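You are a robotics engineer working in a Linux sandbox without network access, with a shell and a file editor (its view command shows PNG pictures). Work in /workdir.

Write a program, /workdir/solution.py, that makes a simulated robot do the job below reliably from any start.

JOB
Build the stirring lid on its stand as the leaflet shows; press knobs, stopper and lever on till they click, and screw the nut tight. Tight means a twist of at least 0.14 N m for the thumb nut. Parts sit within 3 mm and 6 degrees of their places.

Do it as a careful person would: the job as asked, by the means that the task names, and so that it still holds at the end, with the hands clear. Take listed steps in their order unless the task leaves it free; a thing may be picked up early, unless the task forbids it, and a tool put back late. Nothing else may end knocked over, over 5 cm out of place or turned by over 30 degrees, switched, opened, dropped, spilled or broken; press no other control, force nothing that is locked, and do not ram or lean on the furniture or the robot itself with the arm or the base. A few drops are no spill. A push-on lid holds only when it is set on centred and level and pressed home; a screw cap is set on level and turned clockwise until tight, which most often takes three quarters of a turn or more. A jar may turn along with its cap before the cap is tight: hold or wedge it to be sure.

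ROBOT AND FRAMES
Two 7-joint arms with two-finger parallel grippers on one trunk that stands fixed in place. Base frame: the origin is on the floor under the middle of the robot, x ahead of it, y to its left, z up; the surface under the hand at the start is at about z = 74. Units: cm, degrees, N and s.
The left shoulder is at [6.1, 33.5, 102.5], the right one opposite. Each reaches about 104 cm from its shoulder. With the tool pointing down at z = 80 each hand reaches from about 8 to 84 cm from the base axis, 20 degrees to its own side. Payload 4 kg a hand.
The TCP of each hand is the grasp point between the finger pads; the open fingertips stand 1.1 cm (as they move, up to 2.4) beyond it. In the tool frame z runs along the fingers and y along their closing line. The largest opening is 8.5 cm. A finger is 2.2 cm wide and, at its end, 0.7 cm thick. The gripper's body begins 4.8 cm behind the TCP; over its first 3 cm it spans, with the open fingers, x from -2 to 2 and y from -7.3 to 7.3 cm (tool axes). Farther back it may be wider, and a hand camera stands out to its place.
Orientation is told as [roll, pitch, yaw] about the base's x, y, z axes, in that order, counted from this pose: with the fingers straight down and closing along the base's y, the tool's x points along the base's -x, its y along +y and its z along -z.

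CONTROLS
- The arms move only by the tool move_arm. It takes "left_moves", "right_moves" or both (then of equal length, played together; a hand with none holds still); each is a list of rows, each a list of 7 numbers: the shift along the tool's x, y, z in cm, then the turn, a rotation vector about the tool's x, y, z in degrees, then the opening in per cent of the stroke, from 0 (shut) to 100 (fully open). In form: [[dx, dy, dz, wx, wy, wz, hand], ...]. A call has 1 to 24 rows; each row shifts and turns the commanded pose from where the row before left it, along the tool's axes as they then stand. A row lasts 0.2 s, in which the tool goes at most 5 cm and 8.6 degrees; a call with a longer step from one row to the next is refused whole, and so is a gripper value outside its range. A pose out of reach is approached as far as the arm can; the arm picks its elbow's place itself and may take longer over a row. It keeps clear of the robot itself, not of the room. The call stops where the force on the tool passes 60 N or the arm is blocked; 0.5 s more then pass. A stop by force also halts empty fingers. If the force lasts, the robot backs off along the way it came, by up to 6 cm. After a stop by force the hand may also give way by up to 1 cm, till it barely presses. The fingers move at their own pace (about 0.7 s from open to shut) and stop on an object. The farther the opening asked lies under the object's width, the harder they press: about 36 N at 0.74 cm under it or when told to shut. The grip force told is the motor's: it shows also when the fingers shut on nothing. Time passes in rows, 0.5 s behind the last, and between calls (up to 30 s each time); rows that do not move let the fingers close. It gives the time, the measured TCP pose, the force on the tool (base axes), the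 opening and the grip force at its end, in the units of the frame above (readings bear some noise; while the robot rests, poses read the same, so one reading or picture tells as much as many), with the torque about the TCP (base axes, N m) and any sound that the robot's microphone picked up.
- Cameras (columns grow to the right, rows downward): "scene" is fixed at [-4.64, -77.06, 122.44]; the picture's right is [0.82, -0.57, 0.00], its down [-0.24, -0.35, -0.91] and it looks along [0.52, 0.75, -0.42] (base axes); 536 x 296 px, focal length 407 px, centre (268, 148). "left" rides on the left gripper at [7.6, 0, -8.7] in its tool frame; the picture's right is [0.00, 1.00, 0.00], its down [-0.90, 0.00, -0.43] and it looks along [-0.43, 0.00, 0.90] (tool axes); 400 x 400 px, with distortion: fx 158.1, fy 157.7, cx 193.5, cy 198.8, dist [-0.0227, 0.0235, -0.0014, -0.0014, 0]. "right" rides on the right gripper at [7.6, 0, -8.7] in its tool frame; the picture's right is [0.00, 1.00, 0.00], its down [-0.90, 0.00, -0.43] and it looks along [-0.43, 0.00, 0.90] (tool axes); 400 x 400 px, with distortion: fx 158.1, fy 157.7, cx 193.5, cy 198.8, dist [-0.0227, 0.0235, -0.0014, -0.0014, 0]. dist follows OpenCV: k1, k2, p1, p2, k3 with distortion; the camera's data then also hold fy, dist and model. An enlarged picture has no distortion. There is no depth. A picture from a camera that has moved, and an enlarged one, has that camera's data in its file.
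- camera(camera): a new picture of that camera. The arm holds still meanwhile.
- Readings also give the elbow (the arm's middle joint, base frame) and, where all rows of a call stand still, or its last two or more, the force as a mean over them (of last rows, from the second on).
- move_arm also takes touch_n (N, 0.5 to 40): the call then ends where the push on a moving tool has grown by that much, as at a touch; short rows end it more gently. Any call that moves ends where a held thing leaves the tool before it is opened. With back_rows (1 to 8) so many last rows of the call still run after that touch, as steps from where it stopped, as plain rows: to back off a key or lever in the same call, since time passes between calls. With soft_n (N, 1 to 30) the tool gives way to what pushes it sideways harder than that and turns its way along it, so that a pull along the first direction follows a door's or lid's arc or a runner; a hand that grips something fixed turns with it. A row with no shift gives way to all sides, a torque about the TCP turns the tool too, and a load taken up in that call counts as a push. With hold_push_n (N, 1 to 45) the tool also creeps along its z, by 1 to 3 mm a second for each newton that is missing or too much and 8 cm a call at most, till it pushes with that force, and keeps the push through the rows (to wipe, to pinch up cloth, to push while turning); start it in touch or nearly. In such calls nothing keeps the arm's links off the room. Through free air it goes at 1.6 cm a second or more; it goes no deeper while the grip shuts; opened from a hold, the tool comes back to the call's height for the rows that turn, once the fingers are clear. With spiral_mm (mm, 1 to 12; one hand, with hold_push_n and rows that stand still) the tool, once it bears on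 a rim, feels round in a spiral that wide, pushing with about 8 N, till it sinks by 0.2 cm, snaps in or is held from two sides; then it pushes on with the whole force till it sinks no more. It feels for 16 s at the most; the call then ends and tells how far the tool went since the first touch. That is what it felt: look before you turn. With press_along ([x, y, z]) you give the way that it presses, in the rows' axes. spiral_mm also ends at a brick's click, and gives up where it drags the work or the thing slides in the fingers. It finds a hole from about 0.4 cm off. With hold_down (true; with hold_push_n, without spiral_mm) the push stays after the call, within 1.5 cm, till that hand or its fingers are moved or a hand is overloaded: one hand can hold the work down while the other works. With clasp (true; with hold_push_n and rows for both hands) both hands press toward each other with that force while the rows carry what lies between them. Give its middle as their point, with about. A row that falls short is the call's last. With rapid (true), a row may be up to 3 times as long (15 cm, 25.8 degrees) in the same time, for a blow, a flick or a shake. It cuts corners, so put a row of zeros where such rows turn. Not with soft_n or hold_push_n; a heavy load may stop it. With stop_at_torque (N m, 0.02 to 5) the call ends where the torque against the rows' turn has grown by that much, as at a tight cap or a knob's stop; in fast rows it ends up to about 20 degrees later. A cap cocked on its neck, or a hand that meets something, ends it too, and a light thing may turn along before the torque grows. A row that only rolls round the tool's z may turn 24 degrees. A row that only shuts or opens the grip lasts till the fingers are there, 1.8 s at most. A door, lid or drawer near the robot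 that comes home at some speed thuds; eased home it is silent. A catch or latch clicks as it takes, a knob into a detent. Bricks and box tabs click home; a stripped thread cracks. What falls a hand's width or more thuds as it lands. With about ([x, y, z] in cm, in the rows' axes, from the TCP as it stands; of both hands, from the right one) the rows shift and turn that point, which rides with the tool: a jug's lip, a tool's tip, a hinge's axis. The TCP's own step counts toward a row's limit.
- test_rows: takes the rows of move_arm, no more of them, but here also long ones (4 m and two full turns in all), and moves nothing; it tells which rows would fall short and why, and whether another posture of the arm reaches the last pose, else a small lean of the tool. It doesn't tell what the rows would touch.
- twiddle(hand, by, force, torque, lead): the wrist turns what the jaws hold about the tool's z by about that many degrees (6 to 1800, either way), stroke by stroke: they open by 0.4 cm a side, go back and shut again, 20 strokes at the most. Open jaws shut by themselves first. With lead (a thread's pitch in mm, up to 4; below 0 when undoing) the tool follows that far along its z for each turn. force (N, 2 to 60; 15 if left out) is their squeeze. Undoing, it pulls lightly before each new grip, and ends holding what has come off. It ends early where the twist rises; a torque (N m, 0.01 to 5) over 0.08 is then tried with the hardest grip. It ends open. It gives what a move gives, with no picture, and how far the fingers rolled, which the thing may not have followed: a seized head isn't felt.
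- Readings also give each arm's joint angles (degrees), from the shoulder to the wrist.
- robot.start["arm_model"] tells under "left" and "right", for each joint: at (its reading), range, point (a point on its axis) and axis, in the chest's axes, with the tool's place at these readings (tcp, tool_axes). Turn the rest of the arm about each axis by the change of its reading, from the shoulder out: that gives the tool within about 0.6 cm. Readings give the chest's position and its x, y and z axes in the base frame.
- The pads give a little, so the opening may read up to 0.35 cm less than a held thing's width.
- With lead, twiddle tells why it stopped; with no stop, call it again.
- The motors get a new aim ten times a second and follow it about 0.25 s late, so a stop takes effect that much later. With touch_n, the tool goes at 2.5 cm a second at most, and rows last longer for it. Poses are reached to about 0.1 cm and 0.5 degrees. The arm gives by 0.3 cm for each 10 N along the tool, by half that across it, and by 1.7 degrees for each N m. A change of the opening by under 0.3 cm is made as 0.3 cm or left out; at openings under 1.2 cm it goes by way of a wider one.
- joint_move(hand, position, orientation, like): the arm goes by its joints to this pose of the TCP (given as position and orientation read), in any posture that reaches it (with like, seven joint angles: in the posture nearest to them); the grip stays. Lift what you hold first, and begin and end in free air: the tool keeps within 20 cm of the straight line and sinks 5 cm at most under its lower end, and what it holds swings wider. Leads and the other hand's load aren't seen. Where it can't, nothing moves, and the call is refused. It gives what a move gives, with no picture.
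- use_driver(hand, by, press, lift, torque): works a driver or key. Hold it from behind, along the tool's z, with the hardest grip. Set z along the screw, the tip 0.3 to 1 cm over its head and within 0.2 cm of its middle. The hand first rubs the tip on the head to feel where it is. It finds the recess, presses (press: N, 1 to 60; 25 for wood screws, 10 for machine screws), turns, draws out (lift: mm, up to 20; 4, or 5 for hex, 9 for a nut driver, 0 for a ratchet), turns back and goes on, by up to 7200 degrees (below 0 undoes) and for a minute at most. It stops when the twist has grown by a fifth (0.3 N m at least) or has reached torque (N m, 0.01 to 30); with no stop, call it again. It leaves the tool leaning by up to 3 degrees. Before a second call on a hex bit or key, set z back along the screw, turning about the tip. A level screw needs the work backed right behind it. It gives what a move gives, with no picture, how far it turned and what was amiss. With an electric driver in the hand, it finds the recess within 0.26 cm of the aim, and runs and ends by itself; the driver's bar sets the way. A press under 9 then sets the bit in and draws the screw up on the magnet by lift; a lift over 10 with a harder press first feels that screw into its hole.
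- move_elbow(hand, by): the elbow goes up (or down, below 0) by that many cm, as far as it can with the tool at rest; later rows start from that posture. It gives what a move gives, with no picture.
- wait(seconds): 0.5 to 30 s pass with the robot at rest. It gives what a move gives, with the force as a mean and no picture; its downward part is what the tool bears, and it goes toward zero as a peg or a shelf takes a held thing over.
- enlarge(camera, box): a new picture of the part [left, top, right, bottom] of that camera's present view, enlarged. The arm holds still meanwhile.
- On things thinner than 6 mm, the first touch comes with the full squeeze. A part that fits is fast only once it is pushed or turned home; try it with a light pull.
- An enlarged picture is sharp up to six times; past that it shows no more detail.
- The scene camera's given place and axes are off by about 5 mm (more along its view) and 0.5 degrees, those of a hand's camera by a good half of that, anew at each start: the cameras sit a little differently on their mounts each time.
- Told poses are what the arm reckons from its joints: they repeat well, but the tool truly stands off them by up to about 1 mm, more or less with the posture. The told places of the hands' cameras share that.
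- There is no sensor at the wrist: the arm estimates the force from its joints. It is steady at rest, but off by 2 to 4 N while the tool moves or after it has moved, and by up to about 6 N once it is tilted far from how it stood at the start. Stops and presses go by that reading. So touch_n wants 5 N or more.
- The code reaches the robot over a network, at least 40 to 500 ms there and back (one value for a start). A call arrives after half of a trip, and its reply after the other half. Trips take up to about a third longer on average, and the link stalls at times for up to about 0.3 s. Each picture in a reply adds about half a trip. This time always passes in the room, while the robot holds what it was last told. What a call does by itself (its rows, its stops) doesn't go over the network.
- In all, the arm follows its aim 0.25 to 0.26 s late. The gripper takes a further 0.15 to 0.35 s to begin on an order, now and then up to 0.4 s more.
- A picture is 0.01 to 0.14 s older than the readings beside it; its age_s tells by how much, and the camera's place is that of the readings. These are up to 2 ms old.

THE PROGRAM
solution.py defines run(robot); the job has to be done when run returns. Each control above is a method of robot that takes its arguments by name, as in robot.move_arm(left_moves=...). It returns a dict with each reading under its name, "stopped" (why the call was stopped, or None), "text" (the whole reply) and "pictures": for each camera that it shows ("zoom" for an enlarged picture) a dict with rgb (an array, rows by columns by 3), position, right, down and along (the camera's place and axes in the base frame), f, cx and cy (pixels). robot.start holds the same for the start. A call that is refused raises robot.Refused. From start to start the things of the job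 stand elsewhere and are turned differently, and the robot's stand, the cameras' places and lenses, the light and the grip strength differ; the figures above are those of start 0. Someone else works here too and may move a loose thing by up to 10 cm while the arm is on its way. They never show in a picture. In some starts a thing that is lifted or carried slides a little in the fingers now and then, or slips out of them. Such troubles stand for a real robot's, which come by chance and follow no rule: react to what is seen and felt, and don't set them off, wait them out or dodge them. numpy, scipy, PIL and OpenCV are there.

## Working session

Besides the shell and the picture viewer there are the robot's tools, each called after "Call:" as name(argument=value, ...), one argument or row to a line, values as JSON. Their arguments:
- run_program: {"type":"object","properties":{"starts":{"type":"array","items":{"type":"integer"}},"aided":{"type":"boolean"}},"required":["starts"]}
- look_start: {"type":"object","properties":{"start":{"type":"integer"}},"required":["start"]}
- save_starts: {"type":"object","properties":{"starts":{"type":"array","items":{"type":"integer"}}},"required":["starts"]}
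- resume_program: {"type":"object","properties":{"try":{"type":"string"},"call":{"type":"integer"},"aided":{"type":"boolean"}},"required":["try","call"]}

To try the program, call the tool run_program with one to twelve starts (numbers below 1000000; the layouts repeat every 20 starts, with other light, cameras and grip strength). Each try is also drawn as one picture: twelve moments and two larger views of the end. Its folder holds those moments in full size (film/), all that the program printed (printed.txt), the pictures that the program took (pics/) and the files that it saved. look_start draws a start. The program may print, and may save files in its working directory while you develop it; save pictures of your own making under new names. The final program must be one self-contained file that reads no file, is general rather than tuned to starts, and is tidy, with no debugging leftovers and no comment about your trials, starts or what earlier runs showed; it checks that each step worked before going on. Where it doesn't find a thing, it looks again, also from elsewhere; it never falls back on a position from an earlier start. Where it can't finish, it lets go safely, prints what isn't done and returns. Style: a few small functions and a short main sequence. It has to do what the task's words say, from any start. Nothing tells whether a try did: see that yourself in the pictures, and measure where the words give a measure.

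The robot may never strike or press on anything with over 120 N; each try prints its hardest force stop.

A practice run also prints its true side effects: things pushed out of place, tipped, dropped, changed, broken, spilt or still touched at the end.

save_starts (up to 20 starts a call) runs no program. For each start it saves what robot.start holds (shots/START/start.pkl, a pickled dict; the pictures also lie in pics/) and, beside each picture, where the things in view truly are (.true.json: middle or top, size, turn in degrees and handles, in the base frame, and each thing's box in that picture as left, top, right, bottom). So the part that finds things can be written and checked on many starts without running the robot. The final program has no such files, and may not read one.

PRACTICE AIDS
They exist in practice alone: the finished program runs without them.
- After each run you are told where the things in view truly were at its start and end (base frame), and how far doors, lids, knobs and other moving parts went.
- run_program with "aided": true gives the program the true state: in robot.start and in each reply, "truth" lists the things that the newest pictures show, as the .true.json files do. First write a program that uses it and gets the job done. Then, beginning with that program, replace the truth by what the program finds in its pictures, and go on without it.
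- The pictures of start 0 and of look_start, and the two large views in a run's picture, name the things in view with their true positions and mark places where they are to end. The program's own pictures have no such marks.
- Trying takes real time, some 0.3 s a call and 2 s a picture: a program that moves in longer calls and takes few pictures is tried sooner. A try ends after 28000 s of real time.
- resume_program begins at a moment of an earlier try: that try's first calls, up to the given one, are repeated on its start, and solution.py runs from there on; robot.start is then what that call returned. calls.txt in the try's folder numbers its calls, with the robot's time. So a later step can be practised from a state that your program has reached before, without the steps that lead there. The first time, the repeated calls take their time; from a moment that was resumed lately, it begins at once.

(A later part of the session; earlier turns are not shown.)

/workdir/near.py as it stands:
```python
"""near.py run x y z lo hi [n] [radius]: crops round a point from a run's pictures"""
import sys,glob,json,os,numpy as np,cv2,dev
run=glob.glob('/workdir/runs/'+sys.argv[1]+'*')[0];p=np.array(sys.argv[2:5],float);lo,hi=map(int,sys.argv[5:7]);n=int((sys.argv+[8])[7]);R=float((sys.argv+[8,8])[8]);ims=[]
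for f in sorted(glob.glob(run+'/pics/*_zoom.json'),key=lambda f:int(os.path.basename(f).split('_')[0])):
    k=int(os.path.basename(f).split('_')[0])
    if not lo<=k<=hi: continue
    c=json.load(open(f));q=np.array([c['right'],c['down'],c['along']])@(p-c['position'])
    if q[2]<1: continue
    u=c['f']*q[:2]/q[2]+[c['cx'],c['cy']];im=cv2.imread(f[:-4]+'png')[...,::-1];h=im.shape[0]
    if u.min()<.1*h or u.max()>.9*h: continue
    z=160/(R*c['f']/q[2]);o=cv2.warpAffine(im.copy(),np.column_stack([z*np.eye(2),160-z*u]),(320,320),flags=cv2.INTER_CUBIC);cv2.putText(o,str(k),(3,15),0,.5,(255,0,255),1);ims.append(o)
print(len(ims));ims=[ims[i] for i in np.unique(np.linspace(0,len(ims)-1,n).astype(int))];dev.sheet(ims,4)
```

Call:
run_program(
  starts=[89,90,91,92,93,94,95,96,97,98],
)

```text
start 89: the program ran to its end; ended at 1813 s after 1037 calls; force stops 0; side effects: none; picture: runs/061_start89/film.png
truly, at the start (base frame, cm): stirring paddle middle [51.9, 36.1, 81.9], turned -91.0 degrees; pouring lid middle [36.2, 37.2, 76.6], turned -106.0 degrees; spout shutter middle [47.4, -7.9, 76.4], turned -90.0 degrees; short spring middle [39.9, -14.7, 75.8], turned -62.0 degrees; link frame middle [52.1, 46.9, 76.3], turned -91.0 degrees; shaft seal middle [51.1, -23.6, 74.4], turned -67.0 degrees; long spring middle [52.6, -10.2, 76.1], turned 55.0 degrees; thrust washer middle [47.4, -2.7, 76.1], turned -90.0 degrees; drive bar middle [52.4, -5.0, 75.7], turned -90.0 degrees; clamp knob middle [35.3, 2.8, 74.7], turned 100.0 degrees; clamp knob middle [46.5, -12.4, 75.9], turned -77.0 degrees; clamp knob middle [40.0, -10.8, 75.9], turned -85.0 degrees; clamp knob middle [30.8, -13.1, 74.7], turned 116.0 degrees; vent stopper middle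 [47.4, -18.3, 76.3], turned -90.0 degrees; thumb lever middle [52.4, -16.0, 76.7], turned -90.0 degrees; thumb nut middle [31.7, -7.0, 75.4], turned 152.0 degrees
truly, at the end (base frame, cm): stirring paddle middle [47.8, 14.1, 81.7], turned -89.0 degrees; pouring lid middle [47.8, 11.4, 82.9], turned -90.0 degrees; spout shutter middle [47.7, 18.2, 84.5], turned -90.0 degrees; short spring middle [47.7, 4.9, 84.0], turned -18.0 degrees; link frame middle [47.8, 13.8, 85.4], turned -90.0 degrees; shaft seal middle [47.8, 14.1, 84.0], turned -12.0 degrees; long spring middle [47.7, 14.1, 85.3], turned 64.0 degrees; thrust washer middle [47.8, 14.1, 86.4], turned -67.0 degrees; drive bar middle [47.8, 14.0, 87.1], turned -90.0 degrees; clamp knob middle [51.6, 11.1, 83.8], turned 40.0 degrees; clamp knob middle [44.0, 11.1, 83.8], turned -146.0 degrees; clamp knob middle [44.0, 17.1, 83.8], turned -150.0 degrees; clamp knob middle [51.6, 17.1, 83.8], turned 76.0 degrees; vent stopper middle [51.4, 14.1, 83.9], turned -64.0 degrees; thumb lever middle [47.8, 7.0, 84.3], turned -90.0 degrees; thumb nut middle [47.8, 14.1, 88.5], turned -106.0 degrees
Trying again, as the knob is not where it was.

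start 90: the program ran to its end; ended at 1764 s after 1008 calls; force stops 0; side effects: none; picture: runs/061_start90/film.png
truly, at the start (base frame, cm): stirring paddle middle [50.7, 26.5, 81.9], turned -85.0 degrees; pouring lid middle [36.0, 34.6, 76.6], turned 69.0 degrees; spout shutter middle [47.4, -12.9, 76.4], turned -90.0 degrees; short spring middle [45.7, -20.5, 75.8], turned -60.0 degrees; link frame middle [49.8, 37.3, 76.3], turned -85.0 degrees; shaft seal middle [37.4, -6.0, 75.6], turned -145.0 degrees; long spring middle [42.3, -15.3, 76.1], turned -14.0 degrees; thrust washer middle [47.4, -7.7, 76.1], turned -90.0 degrees; drive bar middle [52.4, -10.0, 75.7], turned -90.0 degrees; clamp knob middle [29.1, -12.8, 74.7], turned 106.0 degrees; clamp knob middle [42.0, -19.5, 75.9], turned 23.0 degrees; clamp knob middle [36.4, -18.1, 76.2], turned -90.0 degrees; clamp knob middle [31.0, -15.2, 74.7], turned 164.0 degrees; vent stopper middle [33.2, -21.5, 75.8], turned -136.0 degrees; thumb lever middle [52.4, -21.0, 76.7], turned -90.0 degrees; thumb nut middle [43.3, -24.8, 76.0], turned 32.0 degrees
truly, at the end (base frame, cm): stirring paddle middle [47.9, 8.9, 81.8], turned -89.0 degrees; pouring lid middle [48.0, 6.2, 82.9], turned -90.0 degrees; spout shutter middle [47.9, 13.0, 84.5], turned -89.0 degrees; short spring middle [48.0, -0.3, 84.0], turned 23.0 degrees; link frame middle [48.0, 8.6, 85.4], turned -89.0 degrees; shaft seal middle [48.0, 8.9, 84.0], turned -157.0 degrees; long spring middle [47.9, 8.8, 85.3], turned 35.0 degrees; thrust washer middle [48.0, 8.8, 86.4], turned -33.0 degrees; drive bar middle [48.0, 8.8, 87.1], turned -92.0 degrees; clamp knob middle [51.7, 11.9, 83.8], turned 65.0 degrees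; clamp knob middle [44.2, 5.9, 83.8], turned 166.0 degrees; clamp knob middle [51.8, 5.9, 83.8], turned -28.0 degrees; clamp knob middle [44.1, 11.9, 83.8], turned 163.0 degrees; vent stopper middle [51.6, 8.9, 83.9], turned 18.0 degrees; thumb lever middle [47.9, 1.8, 84.3], turned -92.0 degrees; thumb nut middle [48.0, 8.8, 88.5], turned 36.0 degrees
Trying again, as the stopper slipped in the fingers.

start 91: the program ran to its end; ended at 1729 s after 984 calls; force stops 0; side effects: none; picture: runs/061_start91/film.png
truly, at the start (base frame, cm): stirring paddle middle [54.1, 29.3, 81.9], turned -86.0 degrees; pouring lid middle [41.7, 33.8, 76.6], turned -86.0 degrees; spout shutter middle [52.4, -12.9, 76.4], turned -90.0 degrees; short spring middle [45.6, -8.0, 75.8], turned 65.0 degrees; link frame middle [53.3, 40.1, 76.3], turned -86.0 degrees; shaft seal middle [39.8, -3.8, 75.0], turned -90.0 degrees; long spring middle [46.9, -19.4, 76.1], turned 166.0 degrees; thrust washer middle [52.4, -7.7, 76.1], turned -90.0 degrees; drive bar middle [57.7, -12.5, 75.7], turned 67.0 degrees; clamp knob middle [40.4, -19.5, 75.9], turned -47.0 degrees; clamp knob middle [41.4, -12.9, 76.2], turned -90.0 degrees; clamp knob middle [52.0, -18.3, 75.9], turned -1.0 degrees; clamp knob middle [40.0, -27.2, 75.0], turned -112.0 degrees; vent stopper middle [44.7, -24.3, 75.8], turned -49.0 degrees; thumb lever middle [57.4, -21.0, 76.7], turned -90.0 degrees; thumb nut middle [33.5, -9.2, 74.8], turned -177.0 degrees
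truly, at the end (base frame, cm): stirring paddle middle [52.9, 9.0, 81.8], turned -90.0 degrees; pouring lid middle [52.8, 6.4, 82.9], turned -89.0 degrees; spout shutter middle [52.8, 13.2, 84.5], turned -89.0 degrees; short spring middle [53.0, -0.1, 84.0], turned 86.0 degrees; link frame middle [52.8, 8.9, 85.4], turned -89.0 degrees; shaft seal middle [52.8, 9.1, 84.0], turned -44.0 degrees; long spring middle [52.8, 9.1, 85.3], turned -152.0 degrees; thrust washer middle [52.8, 9.1, 86.4], turned -35.0 degrees; drive bar middle [52.8, 9.0, 87.1], turned 91.0 degrees; clamp knob middle [48.9, 12.0, 83.8], turned 91.0 degrees; clamp knob middle [56.5, 12.1, 83.8], turned -93.0 degrees; clamp knob middle [49.0, 6.0, 83.8], turned -159.0 degrees; clamp knob middle [56.6, 6.1, 83.8], turned -49.0 degrees; vent stopper middle [56.4, 9.1, 83.9], turned 40.0 degrees; thumb lever middle [52.9, 2.0, 84.3], turned -90.0 degrees; thumb nut middle [52.8, 9.0, 88.5], turned 131.0 degrees

start 92: the program ran to its end; ended at 1707 s after 959 calls; force stops 0; side effects: none; picture: runs/061_start92/film.png
truly, at the start (base frame, cm): stirring paddle middle [46.0, 28.4, 81.9], turned -88.0 degrees; pouring lid middle [31.5, 32.9, 76.6], turned -62.0 degrees; spout shutter middle [42.4, -12.9, 76.4], turned -90.0 degrees; short spring middle [42.6, -18.5, 75.8], turned -134.0 degrees; link frame middle [45.5, 39.2, 76.3], turned -88.0 degrees; shaft seal middle [32.0, -3.8, 74.9], turned -166.0 degrees; long spring middle [36.9, -12.9, 76.1], turned -90.0 degrees; thrust washer middle [42.4, -7.7, 76.1], turned -90.0 degrees; drive bar middle [47.4, -10.0, 75.7], turned -90.0 degrees; clamp knob middle [31.4, -7.7, 76.2], turned -90.0 degrees; clamp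 knob middle [31.4, -12.9, 76.2], turned -90.0 degrees; clamp knob middle [33.9, -15.8, 75.9], turned -55.0 degrees; clamp knob middle [43.6, -25.0, 75.9], turned 122.0 degrees; vent stopper middle [29.0, -17.9, 75.8], turned -78.0 degrees; thumb lever middle [47.4, -21.0, 76.7], turned -90.0 degrees; thumb nut middle [30.5, -25.5, 76.0], turned 31.0 degrees
truly, at the end (base frame, cm): stirring paddle middle [43.0, 9.0, 81.8], turned -89.0 degrees; pouring lid middle [43.0, 6.3, 82.9], turned -90.0 degrees; spout shutter middle [43.0, 13.0, 84.5], turned -90.0 degrees; short spring middle [43.0, -0.2, 84.0], turned -133.0 degrees; link frame middle [43.0, 8.7, 85.4], turned -90.0 degrees; shaft seal middle [43.0, 9.0, 84.0], turned 145.0 degrees; long spring middle [43.1, 8.9, 85.3], turned -49.0 degrees; thrust washer middle [43.1, 9.0, 86.4], turned -22.0 degrees; drive bar middle [43.1, 9.0, 87.1], turned -91.0 degrees; clamp knob middle [46.8, 12.0, 83.8], turned -121.0 degrees; clamp knob middle [46.8, 6.0, 83.8], turned -78.0 degrees; clamp knob middle [39.2, 6.0, 83.8], turned 161.0 degrees; clamp knob middle [39.2, 12.0, 83.8], turned 165.0 degrees; vent stopper middle [46.6, 9.0, 83.9], turned -114.0 degrees; thumb lever middle [43.0, 1.9, 84.3], turned -91.0 degrees; thumb nut middle [43.1, 9.0, 88.5], turned -49.0 degrees
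Trying again, as the knob is not where it was.

start 93: the program ran to its end; ended at 1759 s after 1164 calls; force stops 0; side effects: none; picture: runs/061_start93/film.png
truly, at the start (base frame, cm): stirring paddle middle [52.8, 34.6, 81.9], turned -96.0 degrees; pouring lid middle [39.6, 36.1, 76.6], turned -176.0 degrees; spout shutter middle [52.4, -7.9, 76.4], turned -90.0 degrees; short spring middle [42.9, -14.2, 75.8], turned -121.0 degrees; link frame middle [53.9, 45.3, 76.3], turned -96.0 degrees; shaft seal middle [37.1, -7.1, 75.0], turned -91.0 degrees; long spring middle [54.2, -12.3, 76.1], turned 89.0 degrees; thrust washer middle [52.4, -2.7, 76.1], turned -90.0 degrees; drive bar middle [57.4, -5.0, 75.7], turned -90.0 degrees; clamp knob middle [36.7, 1.2, 75.0], turned 137.0 degrees; clamp knob middle [43.4, -10.0, 75.9], turned -60.0 degrees; clamp knob middle [50.1, -13.4, 75.9], turned 20.0 degrees; clamp knob middle [47.3, -0.1, 75.9], turned -29.0 degrees; vent stopper middle [50.3, -22.6, 74.6], turned -114.0 degrees; thumb lever middle [57.4, -16.0, 76.7], turned -90.0 degrees; thumb nut middle [36.8, -20.9, 75.4], turned -107.0 degrees
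truly, at the end (base frame, cm): stirring paddle middle [52.9, 13.9, 81.8], turned -89.0 degrees; pouring lid middle [52.9, 11.2, 82.9], turned -89.0 degrees; spout shutter middle [52.8, 18.0, 84.5], turned -89.0 degrees; short spring middle [53.0, 4.8, 84.0], turned -82.0 degrees; link frame middle [53.4, 13.7, 85.7], turned -88.0 degrees; shaft seal middle [52.8, 13.9, 84.0], turned 135.0 degrees; long spring middle [52.8, 13.8, 85.3], turned 151.0 degrees; thrust washer middle [54.6, 13.3, 84.8], turned 28.0 degrees; drive bar middle [57.4, -5.0, 75.7], turned -90.0 degrees; clamp knob middle [56.7, 11.0, 83.8], turned -95.0 degrees; clamp knob middle [56.6, 17.0, 83.8], turned -138.0 degrees; clamp knob middle [49.1, 10.8, 83.8], turned -97.0 degrees; clamp knob middle [49.0, 16.8, 83.8], turned 174.0 degrees; vent stopper middle [56.4, 14.0, 83.9], turned -98.0 degrees; thumb lever middle [53.0, 6.8, 84.3], turned -88.0 degrees; thumb nut middle [36.8, -20.9, 75.4], turned -107.0 degrees
Trying again, as the washer slipped in the fingers.
Trying again, as the washer lies where it cannot be taken.
Trying again, as the washer lies where it cannot be taken.
Trying again, as the washer lies where it cannot be taken.
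Trying again, as the washer lies where it cannot be taken.
Trying again, as the washer lies where it cannot be taken.
Trying again, as the washer lies where it cannot be taken.
Trying again, as the washer lies where it cannot be taken.
Stopped, as the washer does not get to its place. Not fitted: washer, drive bar, thumb nut.

start 94: the program ran to its end; ended at 2220 s after 1138 calls; force stops 0; side effects: none; picture: runs/061_start94/film.png
truly, at the start (base frame, cm): stirring paddle middle [45.4, 30.7, 81.9], turned -86.0 degrees; pouring lid middle [29.7, 33.0, 76.6], turned -177.0 degrees; spout shutter middle [42.4, -12.9, 76.4], turned -90.0 degrees; short spring middle [32.7, -20.5, 75.8], turned -163.0 degrees; link frame middle [44.8, 41.5, 76.3], turned -86.0 degrees; shaft seal middle [29.8, -27.0, 74.9], turned 176.0 degrees; long spring middle [36.9, -12.9, 76.1], turned -90.0 degrees; thrust washer middle [42.4, -7.7, 76.1], turned -90.0 degrees; drive bar middle [47.4, -10.0, 75.7], turned -90.0 degrees; clamp knob middle [39.4, -30.7, 74.7], turned -21.0 degrees; clamp knob middle [41.3, -18.2, 75.9], turned 125.0 degrees; clamp knob middle [33.4, -17.7, 75.9], turned 156.0 degrees; clamp knob middle [27.0, -19.7, 75.0], turned -67.0 degrees; vent stopper middle [26.9, -14.4, 74.6], turned -87.0 degrees; thumb lever middle [47.2, -18.9, 76.1], turned 174.0 degrees; thumb nut middle [35.4, -24.2, 76.0], turned 126.0 degrees
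truly, at the end (base frame, cm): stirring paddle middle [42.9, 9.0, 81.8], turned -89.0 degrees; pouring lid middle [42.8, 6.4, 82.9], turned -90.0 degrees; spout shutter middle [42.8, 13.0, 84.5], turned -90.0 degrees; short spring middle [42.9, -0.1, 84.0], turned -147.0 degrees; link frame middle [42.8, 8.8, 85.4], turned -90.0 degrees; shaft seal middle [42.8, 9.0, 84.0], turned -103.0 degrees; long spring middle [42.8, 9.0, 85.3], turned -78.0 degrees; thrust washer middle [42.8, 9.0, 86.4], turned -32.0 degrees; drive bar middle [42.8, 9.0, 87.1], turned -90.0 degrees; clamp knob middle [39.0, 12.0, 83.8], turned 46.0 degrees; clamp knob middle [46.6, 6.0, 83.8], turned -122.0 degrees; clamp knob middle [46.6, 12.0, 83.8], turned -103.0 degrees; clamp knob middle [39.0, 6.0, 83.8], turned 32.0 degrees; vent stopper middle [46.4, 9.0, 83.9], turned 93.0 degrees; thumb lever middle [42.8, 1.9, 84.3], turned -90.0 degrees; thumb nut middle [42.8, 9.0, 88.5], turned -172.0 degrees
Trying again, as the knob is not where it was.

start 95: the program ran to its end; ended at 1816 s after 1082 calls; force stops 0; side effects: none; picture: runs/061_start95/film.png
truly, at the start (base frame, cm): stirring paddle middle [51.5, 28.9, 81.9], turned -81.0 degrees; pouring lid middle [37.2, 30.2, 76.6], turned 70.0 degrees; spout shutter middle [47.4, -17.9, 76.4], turned -90.0 degrees; short spring middle [44.4, -21.2, 75.8], turned -96.0 degrees; link frame middle [49.8, 39.5, 76.3], turned -81.0 degrees; shaft seal middle [32.4, -9.6, 74.9], turned -104.0 degrees; long spring middle [40.1, -26.0, 76.1], turned -150.0 degrees; thrust washer middle [47.4, -12.7, 76.1], turned -90.0 degrees; drive bar middle [52.4, -15.0, 75.7], turned -90.0 degrees; clamp knob middle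 [39.4, -5.2, 74.7], turned -60.0 degrees; clamp knob middle [41.6, -14.8, 75.9], turned -88.0 degrees; clamp knob middle [40.1, -20.0, 75.9], turned -79.0 degrees; clamp knob middle [35.0, -15.0, 75.9], turned -23.0 degrees; vent stopper middle [47.3, -30.9, 75.8], turned 179.0 degrees; thumb lever middle [52.4, -26.0, 76.7], turned -90.0 degrees; thumb nut middle [44.7, -27.1, 76.0], turned 71.0 degrees
truly, at the end (base frame, cm): stirring paddle middle [47.9, 4.1, 81.8], turned -89.0 degrees; pouring lid middle [47.9, 1.5, 82.9], turned -90.0 degrees; spout shutter middle [48.0, 8.3, 84.5], turned -90.0 degrees; short spring middle [47.9, -5.1, 84.0], turned -101.0 degrees; link frame middle [48.0, 3.9, 85.4], turned -90.0 degrees; shaft seal middle [47.9, 4.1, 84.0], turned 125.0 degrees; long spring middle [47.9, 4.2, 85.3], turned -162.0 degrees; thrust washer middle [47.9, 4.2, 86.4], turned -45.0 degrees; drive bar middle [47.9, 4.2, 87.1], turned -92.0 degrees; clamp knob middle [44.2, 7.1, 83.8], turned -114.0 degrees; clamp knob middle [51.8, 7.1, 83.8], turned 125.0 degrees; clamp knob middle [44.1, 1.1, 83.8], turned -180.0 degrees; clamp knob middle [51.7, 1.1, 83.8], turned -123.0 degrees; vent stopper middle [51.6, 4.1, 83.9], turned -95.0 degrees; thumb lever middle [47.9, -3.0, 84.3], turned -91.0 degrees; thumb nut middle [47.9, 4.1, 88.5], turned 78.0 degrees
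Trying again, as the seal slipped in the fingers.

start 96: the program ran to its end; ended at 1909 s after 1075 calls; force stops 0; side effects: none; picture: runs/061_start96/film.png
truly, at the start (base frame, cm): stirring paddle middle [46.2, 27.0, 81.9], turned -95.0 degrees; pouring lid middle [32.7, 35.9, 76.6], turned -64.0 degrees; spout shutter middle [42.4, -12.9, 76.4], turned -90.0 degrees; short spring middle [32.4, -21.2, 75.8], turned -142.0 degrees; link frame middle [47.1, 37.8, 76.3], turned -95.0 degrees; shaft seal middle [37.3, -5.0, 75.6], turned -5.0 degrees; long spring middle [39.0, -13.5, 76.1], turned -91.0 degrees; thrust washer middle [42.4, -7.7, 76.1], turned -90.0 degrees; drive bar middle [47.4, -10.0, 75.7], turned -90.0 degrees; clamp knob middle [24.2, -12.4, 74.7], turned -152.0 degrees; clamp knob middle [39.9, -18.6, 75.9], turned 11.0 degrees; clamp knob middle [34.0, -18.2, 75.9], turned 69.0 degrees; clamp knob middle [35.4, -28.4, 74.7], turned -115.0 degrees; vent stopper middle [38.4, -28.3, 74.6], turned -19.0 degrees; thumb lever middle [48.2, -18.0, 76.1], turned -33.0 degrees; thumb nut middle [28.0, -21.4, 76.0], turned -76.0 degrees
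truly, at the end (base frame, cm): stirring paddle middle [42.8, 9.0, 81.8], turned -90.0 degrees; pouring lid middle [42.9, 6.4, 82.9], turned -88.0 degrees; spout shutter middle [42.7, 13.2, 84.5], turned -88.0 degrees; short spring middle [43.1, -0.2, 84.0], turned -119.0 degrees; link frame middle [42.8, 8.9, 85.4], turned -88.0 degrees; shaft seal middle [42.8, 9.0, 84.0], turned 12.0 degrees; long spring middle [42.9, 9.0, 85.3], turned -122.0 degrees; thrust washer middle [42.8, 9.0, 86.4], turned -114.0 degrees; drive bar middle [42.8, 9.0, 87.1], turned -88.0 degrees; clamp knob middle [39.1, 5.9, 83.8], turned -146.0 degrees; clamp knob middle [46.5, 12.2, 83.8], turned -124.0 degrees; clamp knob middle [46.7, 6.2, 83.8], turned 113.0 degrees; clamp knob middle [38.9, 11.9, 83.8], turned -166.0 degrees; vent stopper middle [46.4, 9.2, 83.9], turned -152.0 degrees; thumb lever middle [42.9, 2.0, 84.3], turned -91.0 degrees; thumb nut middle [42.8, 9.0, 88.5], turned -10.0 degrees

start 97: the program ran to its end; ended at 2314 s after 1081 calls; force stops 1, the hardest at 60 N; side effects: none; picture: runs/061_start97/film.png
truly, at the start (base frame, cm): stirring paddle middle [46.4, 25.7, 81.9], turned -90.0 degrees; pouring lid middle [35.9, 29.7, 76.6], turned 81.0 degrees; spout shutter middle [42.4, -12.9, 76.4], turned -90.0 degrees; short spring middle [41.6, -22.0, 75.8], turned -163.0 degrees; link frame middle [46.5, 36.5, 76.3], turned -90.0 degrees; shaft seal middle [36.9, -7.7, 75.6], turned -90.0 degrees; long spring middle [40.4, -17.9, 76.1], turned -175.0 degrees; thrust washer middle [42.4, -7.7, 76.1], turned -90.0 degrees; drive bar middle [47.4, -10.0, 75.7], turned -90.0 degrees; clamp knob middle [26.3, -8.9, 75.0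], turned -149.0 degrees; clamp knob middle [34.0, -14.2, 75.9], turned 177.0 degrees; clamp knob middle [44.2, -16.8, 75.9], turned -77.0 degrees; clamp knob middle [31.2, -30.4, 74.7], turned 178.0 degrees; vent stopper middle [32.7, -7.8, 75.8], turned -80.0 degrees; thumb lever middle [47.4, -21.0, 76.7], turned -90.0 degrees; thumb nut middle [23.9, -11.1, 74.8], turned -130.0 degrees
truly, at the end (base frame, cm): stirring paddle middle [42.8, 8.9, 81.8], turned -90.0 degrees; pouring lid middle [42.8, 6.3, 82.9], turned -90.0 degrees; spout shutter middle [42.8, 13.0, 84.5], turned -90.0 degrees; short spring middle [42.8, -0.3, 84.0], turned -88.0 degrees; link frame middle [42.9, 8.7, 85.4], turned -90.0 degrees; shaft seal middle [42.8, 8.9, 84.0], turned -119.0 degrees; long spring middle [42.8, 8.9, 85.3], turned -170.0 degrees; thrust washer middle [42.7, 8.9, 86.4], turned -42.0 degrees; drive bar middle [42.7, 8.9, 87.1], turned -92.0 degrees; clamp knob middle [46.6, 5.9, 83.8], turned -63.0 degrees; clamp knob middle [39.0, 5.9, 83.8], turned 141.0 degrees; clamp knob middle [46.6, 11.9, 83.8], turned -128.0 degrees; clamp knob middle [39.0, 11.9, 83.8], turned 157.0 degrees; vent stopper middle [46.4, 8.9, 83.9], turned -108.0 degrees; thumb lever middle [42.8, 1.8, 84.3], turned -91.0 degrees; thumb nut middle [42.7, 8.9, 88.5], turned -55.0 degrees
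Trying again, as the lid is not where it was.
Trying again, as the seal slipped in the fingers.

start 98: the program ran to its end; ended at 1570 s after 878 calls; force stops 0; side effects: none; picture: runs/061_start98/film.png
truly, at the start (base frame, cm): stirring paddle middle [54.6, 30.3, 81.9], turned -81.0 degrees; pouring lid middle [41.9, 33.8, 76.6], turned -81.0 degrees; spout shutter middle [53.4, -13.5, 76.4], turned 174.0 degrees; link frame middle [53.0, 41.0, 76.3], turned -81.0 degrees; shaft seal middle [53.0, -25.9, 75.6], turned 7.0 degrees; long spring middle [42.9, -8.4, 76.1], turned 89.0 degrees; thrust washer middle [52.4, -7.7, 76.1], turned -90.0 degrees; drive bar middle [57.4, -10.0, 75.7], turned -90.0 degrees; clamp knob middle [41.8, -2.2, 75.0], turned 90.0 degrees; clamp knob middle [41.4, -12.9, 76.2], turned -90.0 degrees; clamp knob middle [49.1, -21.4, 75.9], turned 172.0 degrees; clamp knob middle [36.5, -20.3, 75.0], turned -143.0 degrees; vent stopper middle [60.9, -10.3, 74.6], turned -17.0 degrees; thumb lever middle [57.4, -21.0, 76.7], turned -90.0 degrees; thumb nut middle [33.5, -25.5, 74.8], turned 75.0 degrees; lid stand middle [52.9, 7.8, 78.4], turned -90.0 degrees
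truly, at the end (base frame, cm): stirring paddle middle [52.9, 9.1, 81.8], turned -89.0 degrees; pouring lid middle [52.8, 6.4, 82.9], turned -90.0 degrees; spout shutter middle [52.9, 13.2, 84.5], turned 90.0 degrees; link frame middle [52.9, 8.9, 85.4], turned -90.0 degrees; shaft seal middle [52.8, 9.1, 84.0], turned 123.0 degrees; long spring middle [52.9, 9.0, 85.3], turned 122.0 degrees; thrust washer middle [52.8, 9.1, 86.4], turned -20.0 degrees; drive bar middle [52.8, 9.1, 87.1], turned -90.0 degrees; clamp knob middle [49.0, 12.1, 83.8], turned -173.0 degrees; clamp knob middle [56.6, 12.1, 83.8], turned -121.0 degrees; clamp knob middle [49.0, 6.1, 83.8], turned -159.0 degrees; clamp knob middle [56.6, 6.1, 83.8], turned -48.0 degrees; vent stopper middle [56.4, 9.1, 83.9], turned 173.0 degrees; thumb lever middle [52.9, 2.0, 84.3], turned -90.0 degrees; thumb nut middle [52.9, 9.1, 88.5], turned -26.0 degrees; paddle board middle [46.4, 34.1, 75.6], turned -81.0 degrees
```

```bash
cd /workdir && cmp solution.py bak/solution_061.py && echo same && ls runs | tail -12 && python near.py 061_start98 52.9 -0.1 84.0 500 2000 12 2.5
```

```text
same
059_start78
060_start58
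061_start89
061_start90
061_start91
061_start92
061_start93
061_start94
061_start95
061_start96
061_start97
061_start98
33
```

View /workdir/v/a.png

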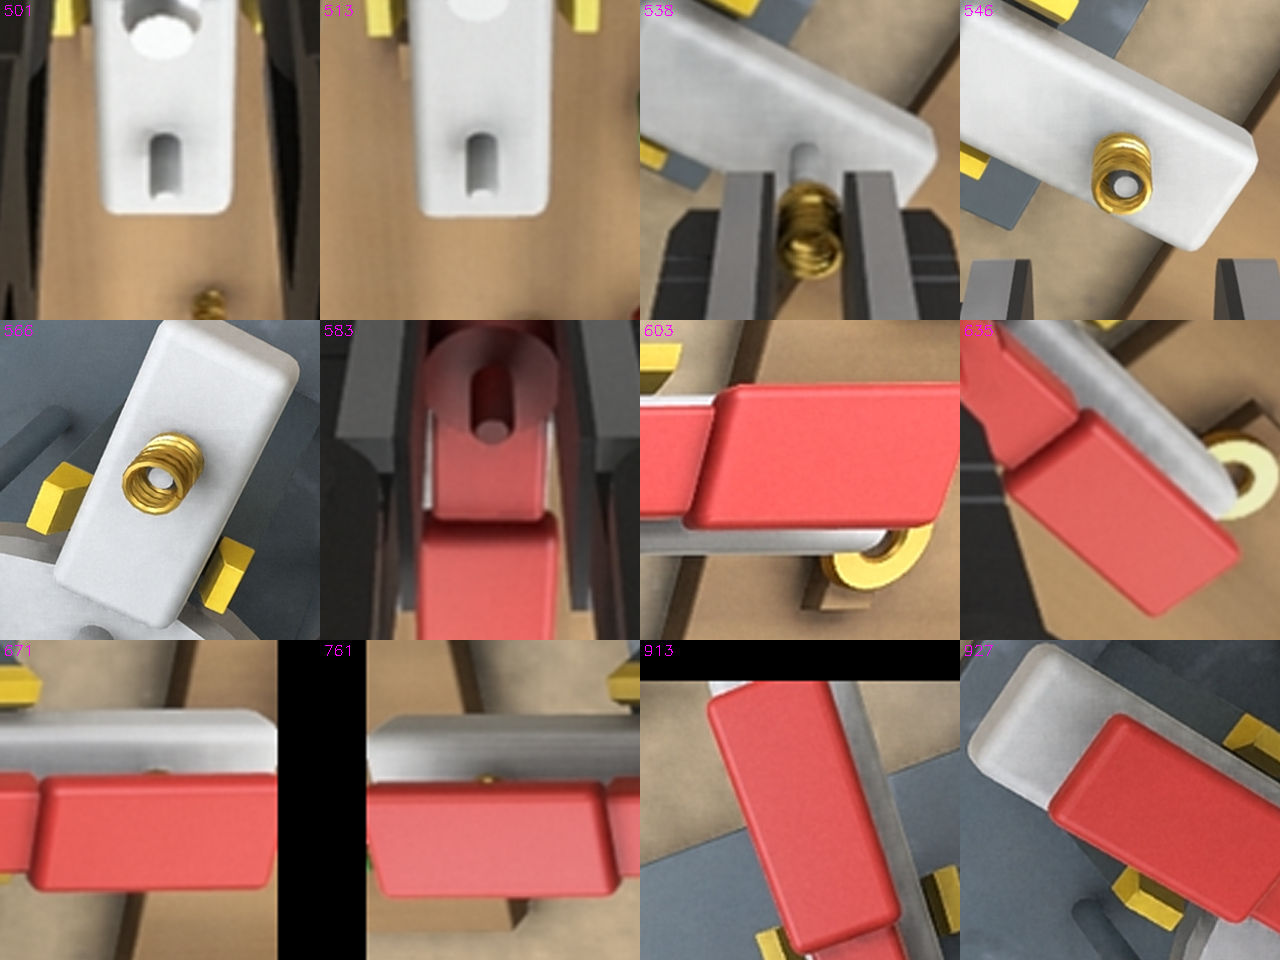

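```bash
cd /workdir && cat runs/061_start93/printed.txt; echo ----; cat runs/061_start97/printed.txt; echo; cat cmap.py; cat pv.py; wc -l src/*.py; tail -5 runs/061_start93/calls.txt
```

```text
Trying again, as the washer slipped in the fingers.
Trying again, as the washer lies where it cannot be taken.
Trying again, as the washer lies where it cannot be taken.
Trying again, as the washer lies where it cannot be taken.
Trying again, as the washer lies where it cannot be taken.
Trying again, as the washer lies where it cannot be taken.
Trying again, as the washer lies where it cannot be taken.
Trying again, as the washer lies where it cannot be taken.
Stopped, as the washer does not get to its place. Not fitted: washer, drive bar, thumb nut.
----
Trying again, as the lid is not where it was.
Trying again, as the seal slipped in the fingers.

"""cmap.py RUN lo hi: calls with their picture numbers"""
import glob,os,sys
run=glob.glob('runs/'+sys.argv[1]+'*')[0];lo,hi=map(int,sys.argv[2:4])
calls=[l.split() for l in open(run+'/calls.txt')]
Z=sorted(int(os.path.basename(f).split('_')[0]) for f in glob.glob(run+'/pics/*_zoom.json'))
print(len(Z),sum(c[3]=='enlarge' for c in calls));it=iter(Z);k=0;out=[]
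for c in calls:
    if c[3]=='enlarge': k=next(it)
    if lo<=k<=hi: out.append(f'{c[0]}@{c[1]} '+(f'pic{k}' if c[3]=='enlarge' else c[3][:5]))
print('; '.join(out))
"""pv.py RUN lo hi [cols]: zoom pictures of a run with tool poses"""
import glob,json,os,cv2,dev,sys,numpy as np
C=dev.load();run=glob.glob('runs/'+sys.argv[1]+'*')[0];lo,hi=map(int,sys.argv[2:4]);ims=[]
for k in range(lo,hi+1):
    f=f'{run}/pics/{k:03d}_zoom.png'
    if os.path.exists(f):
        im=cv2.resize(cv2.imread(f)[...,::-1],(300,300));cv2.putText(im,str(k),(3,15),0,.5,(255,0,255),1);ims.append(im)
        c=json.load(open(f[:-3]+'json'));T=C.frame(c['right'],c['down'],c['along'],c['position'])@C.inverse(C.CAMERA)
        print(k,'cam',np.round(c['position'],1),'tcp',T[:3,3].round(1),'z',T[:3,2].round(2),'tilt %.0f'%C.angle(T[:3,2],-C.Z))
dev.sheet(ims,int((sys.argv+[5])[4]))
  108 src/a_geom.py
  135 src/b_shape.py
  237 src/c_view.py
  189 src/d_arm.py
  209 src/e_parts.py
  111 src/f_find.py
  164 src/g_move.py
  246 src/h_survey.py
  169 src/i_plan.py
  426 src/j_work.py
 1994 total
1160 1735.2 s move_arm
1161 1735.3 s enlarge
1162 1755.8 s joint_move
1163 1757.9 s joint_move
1164 1758.8 s move_arm
```

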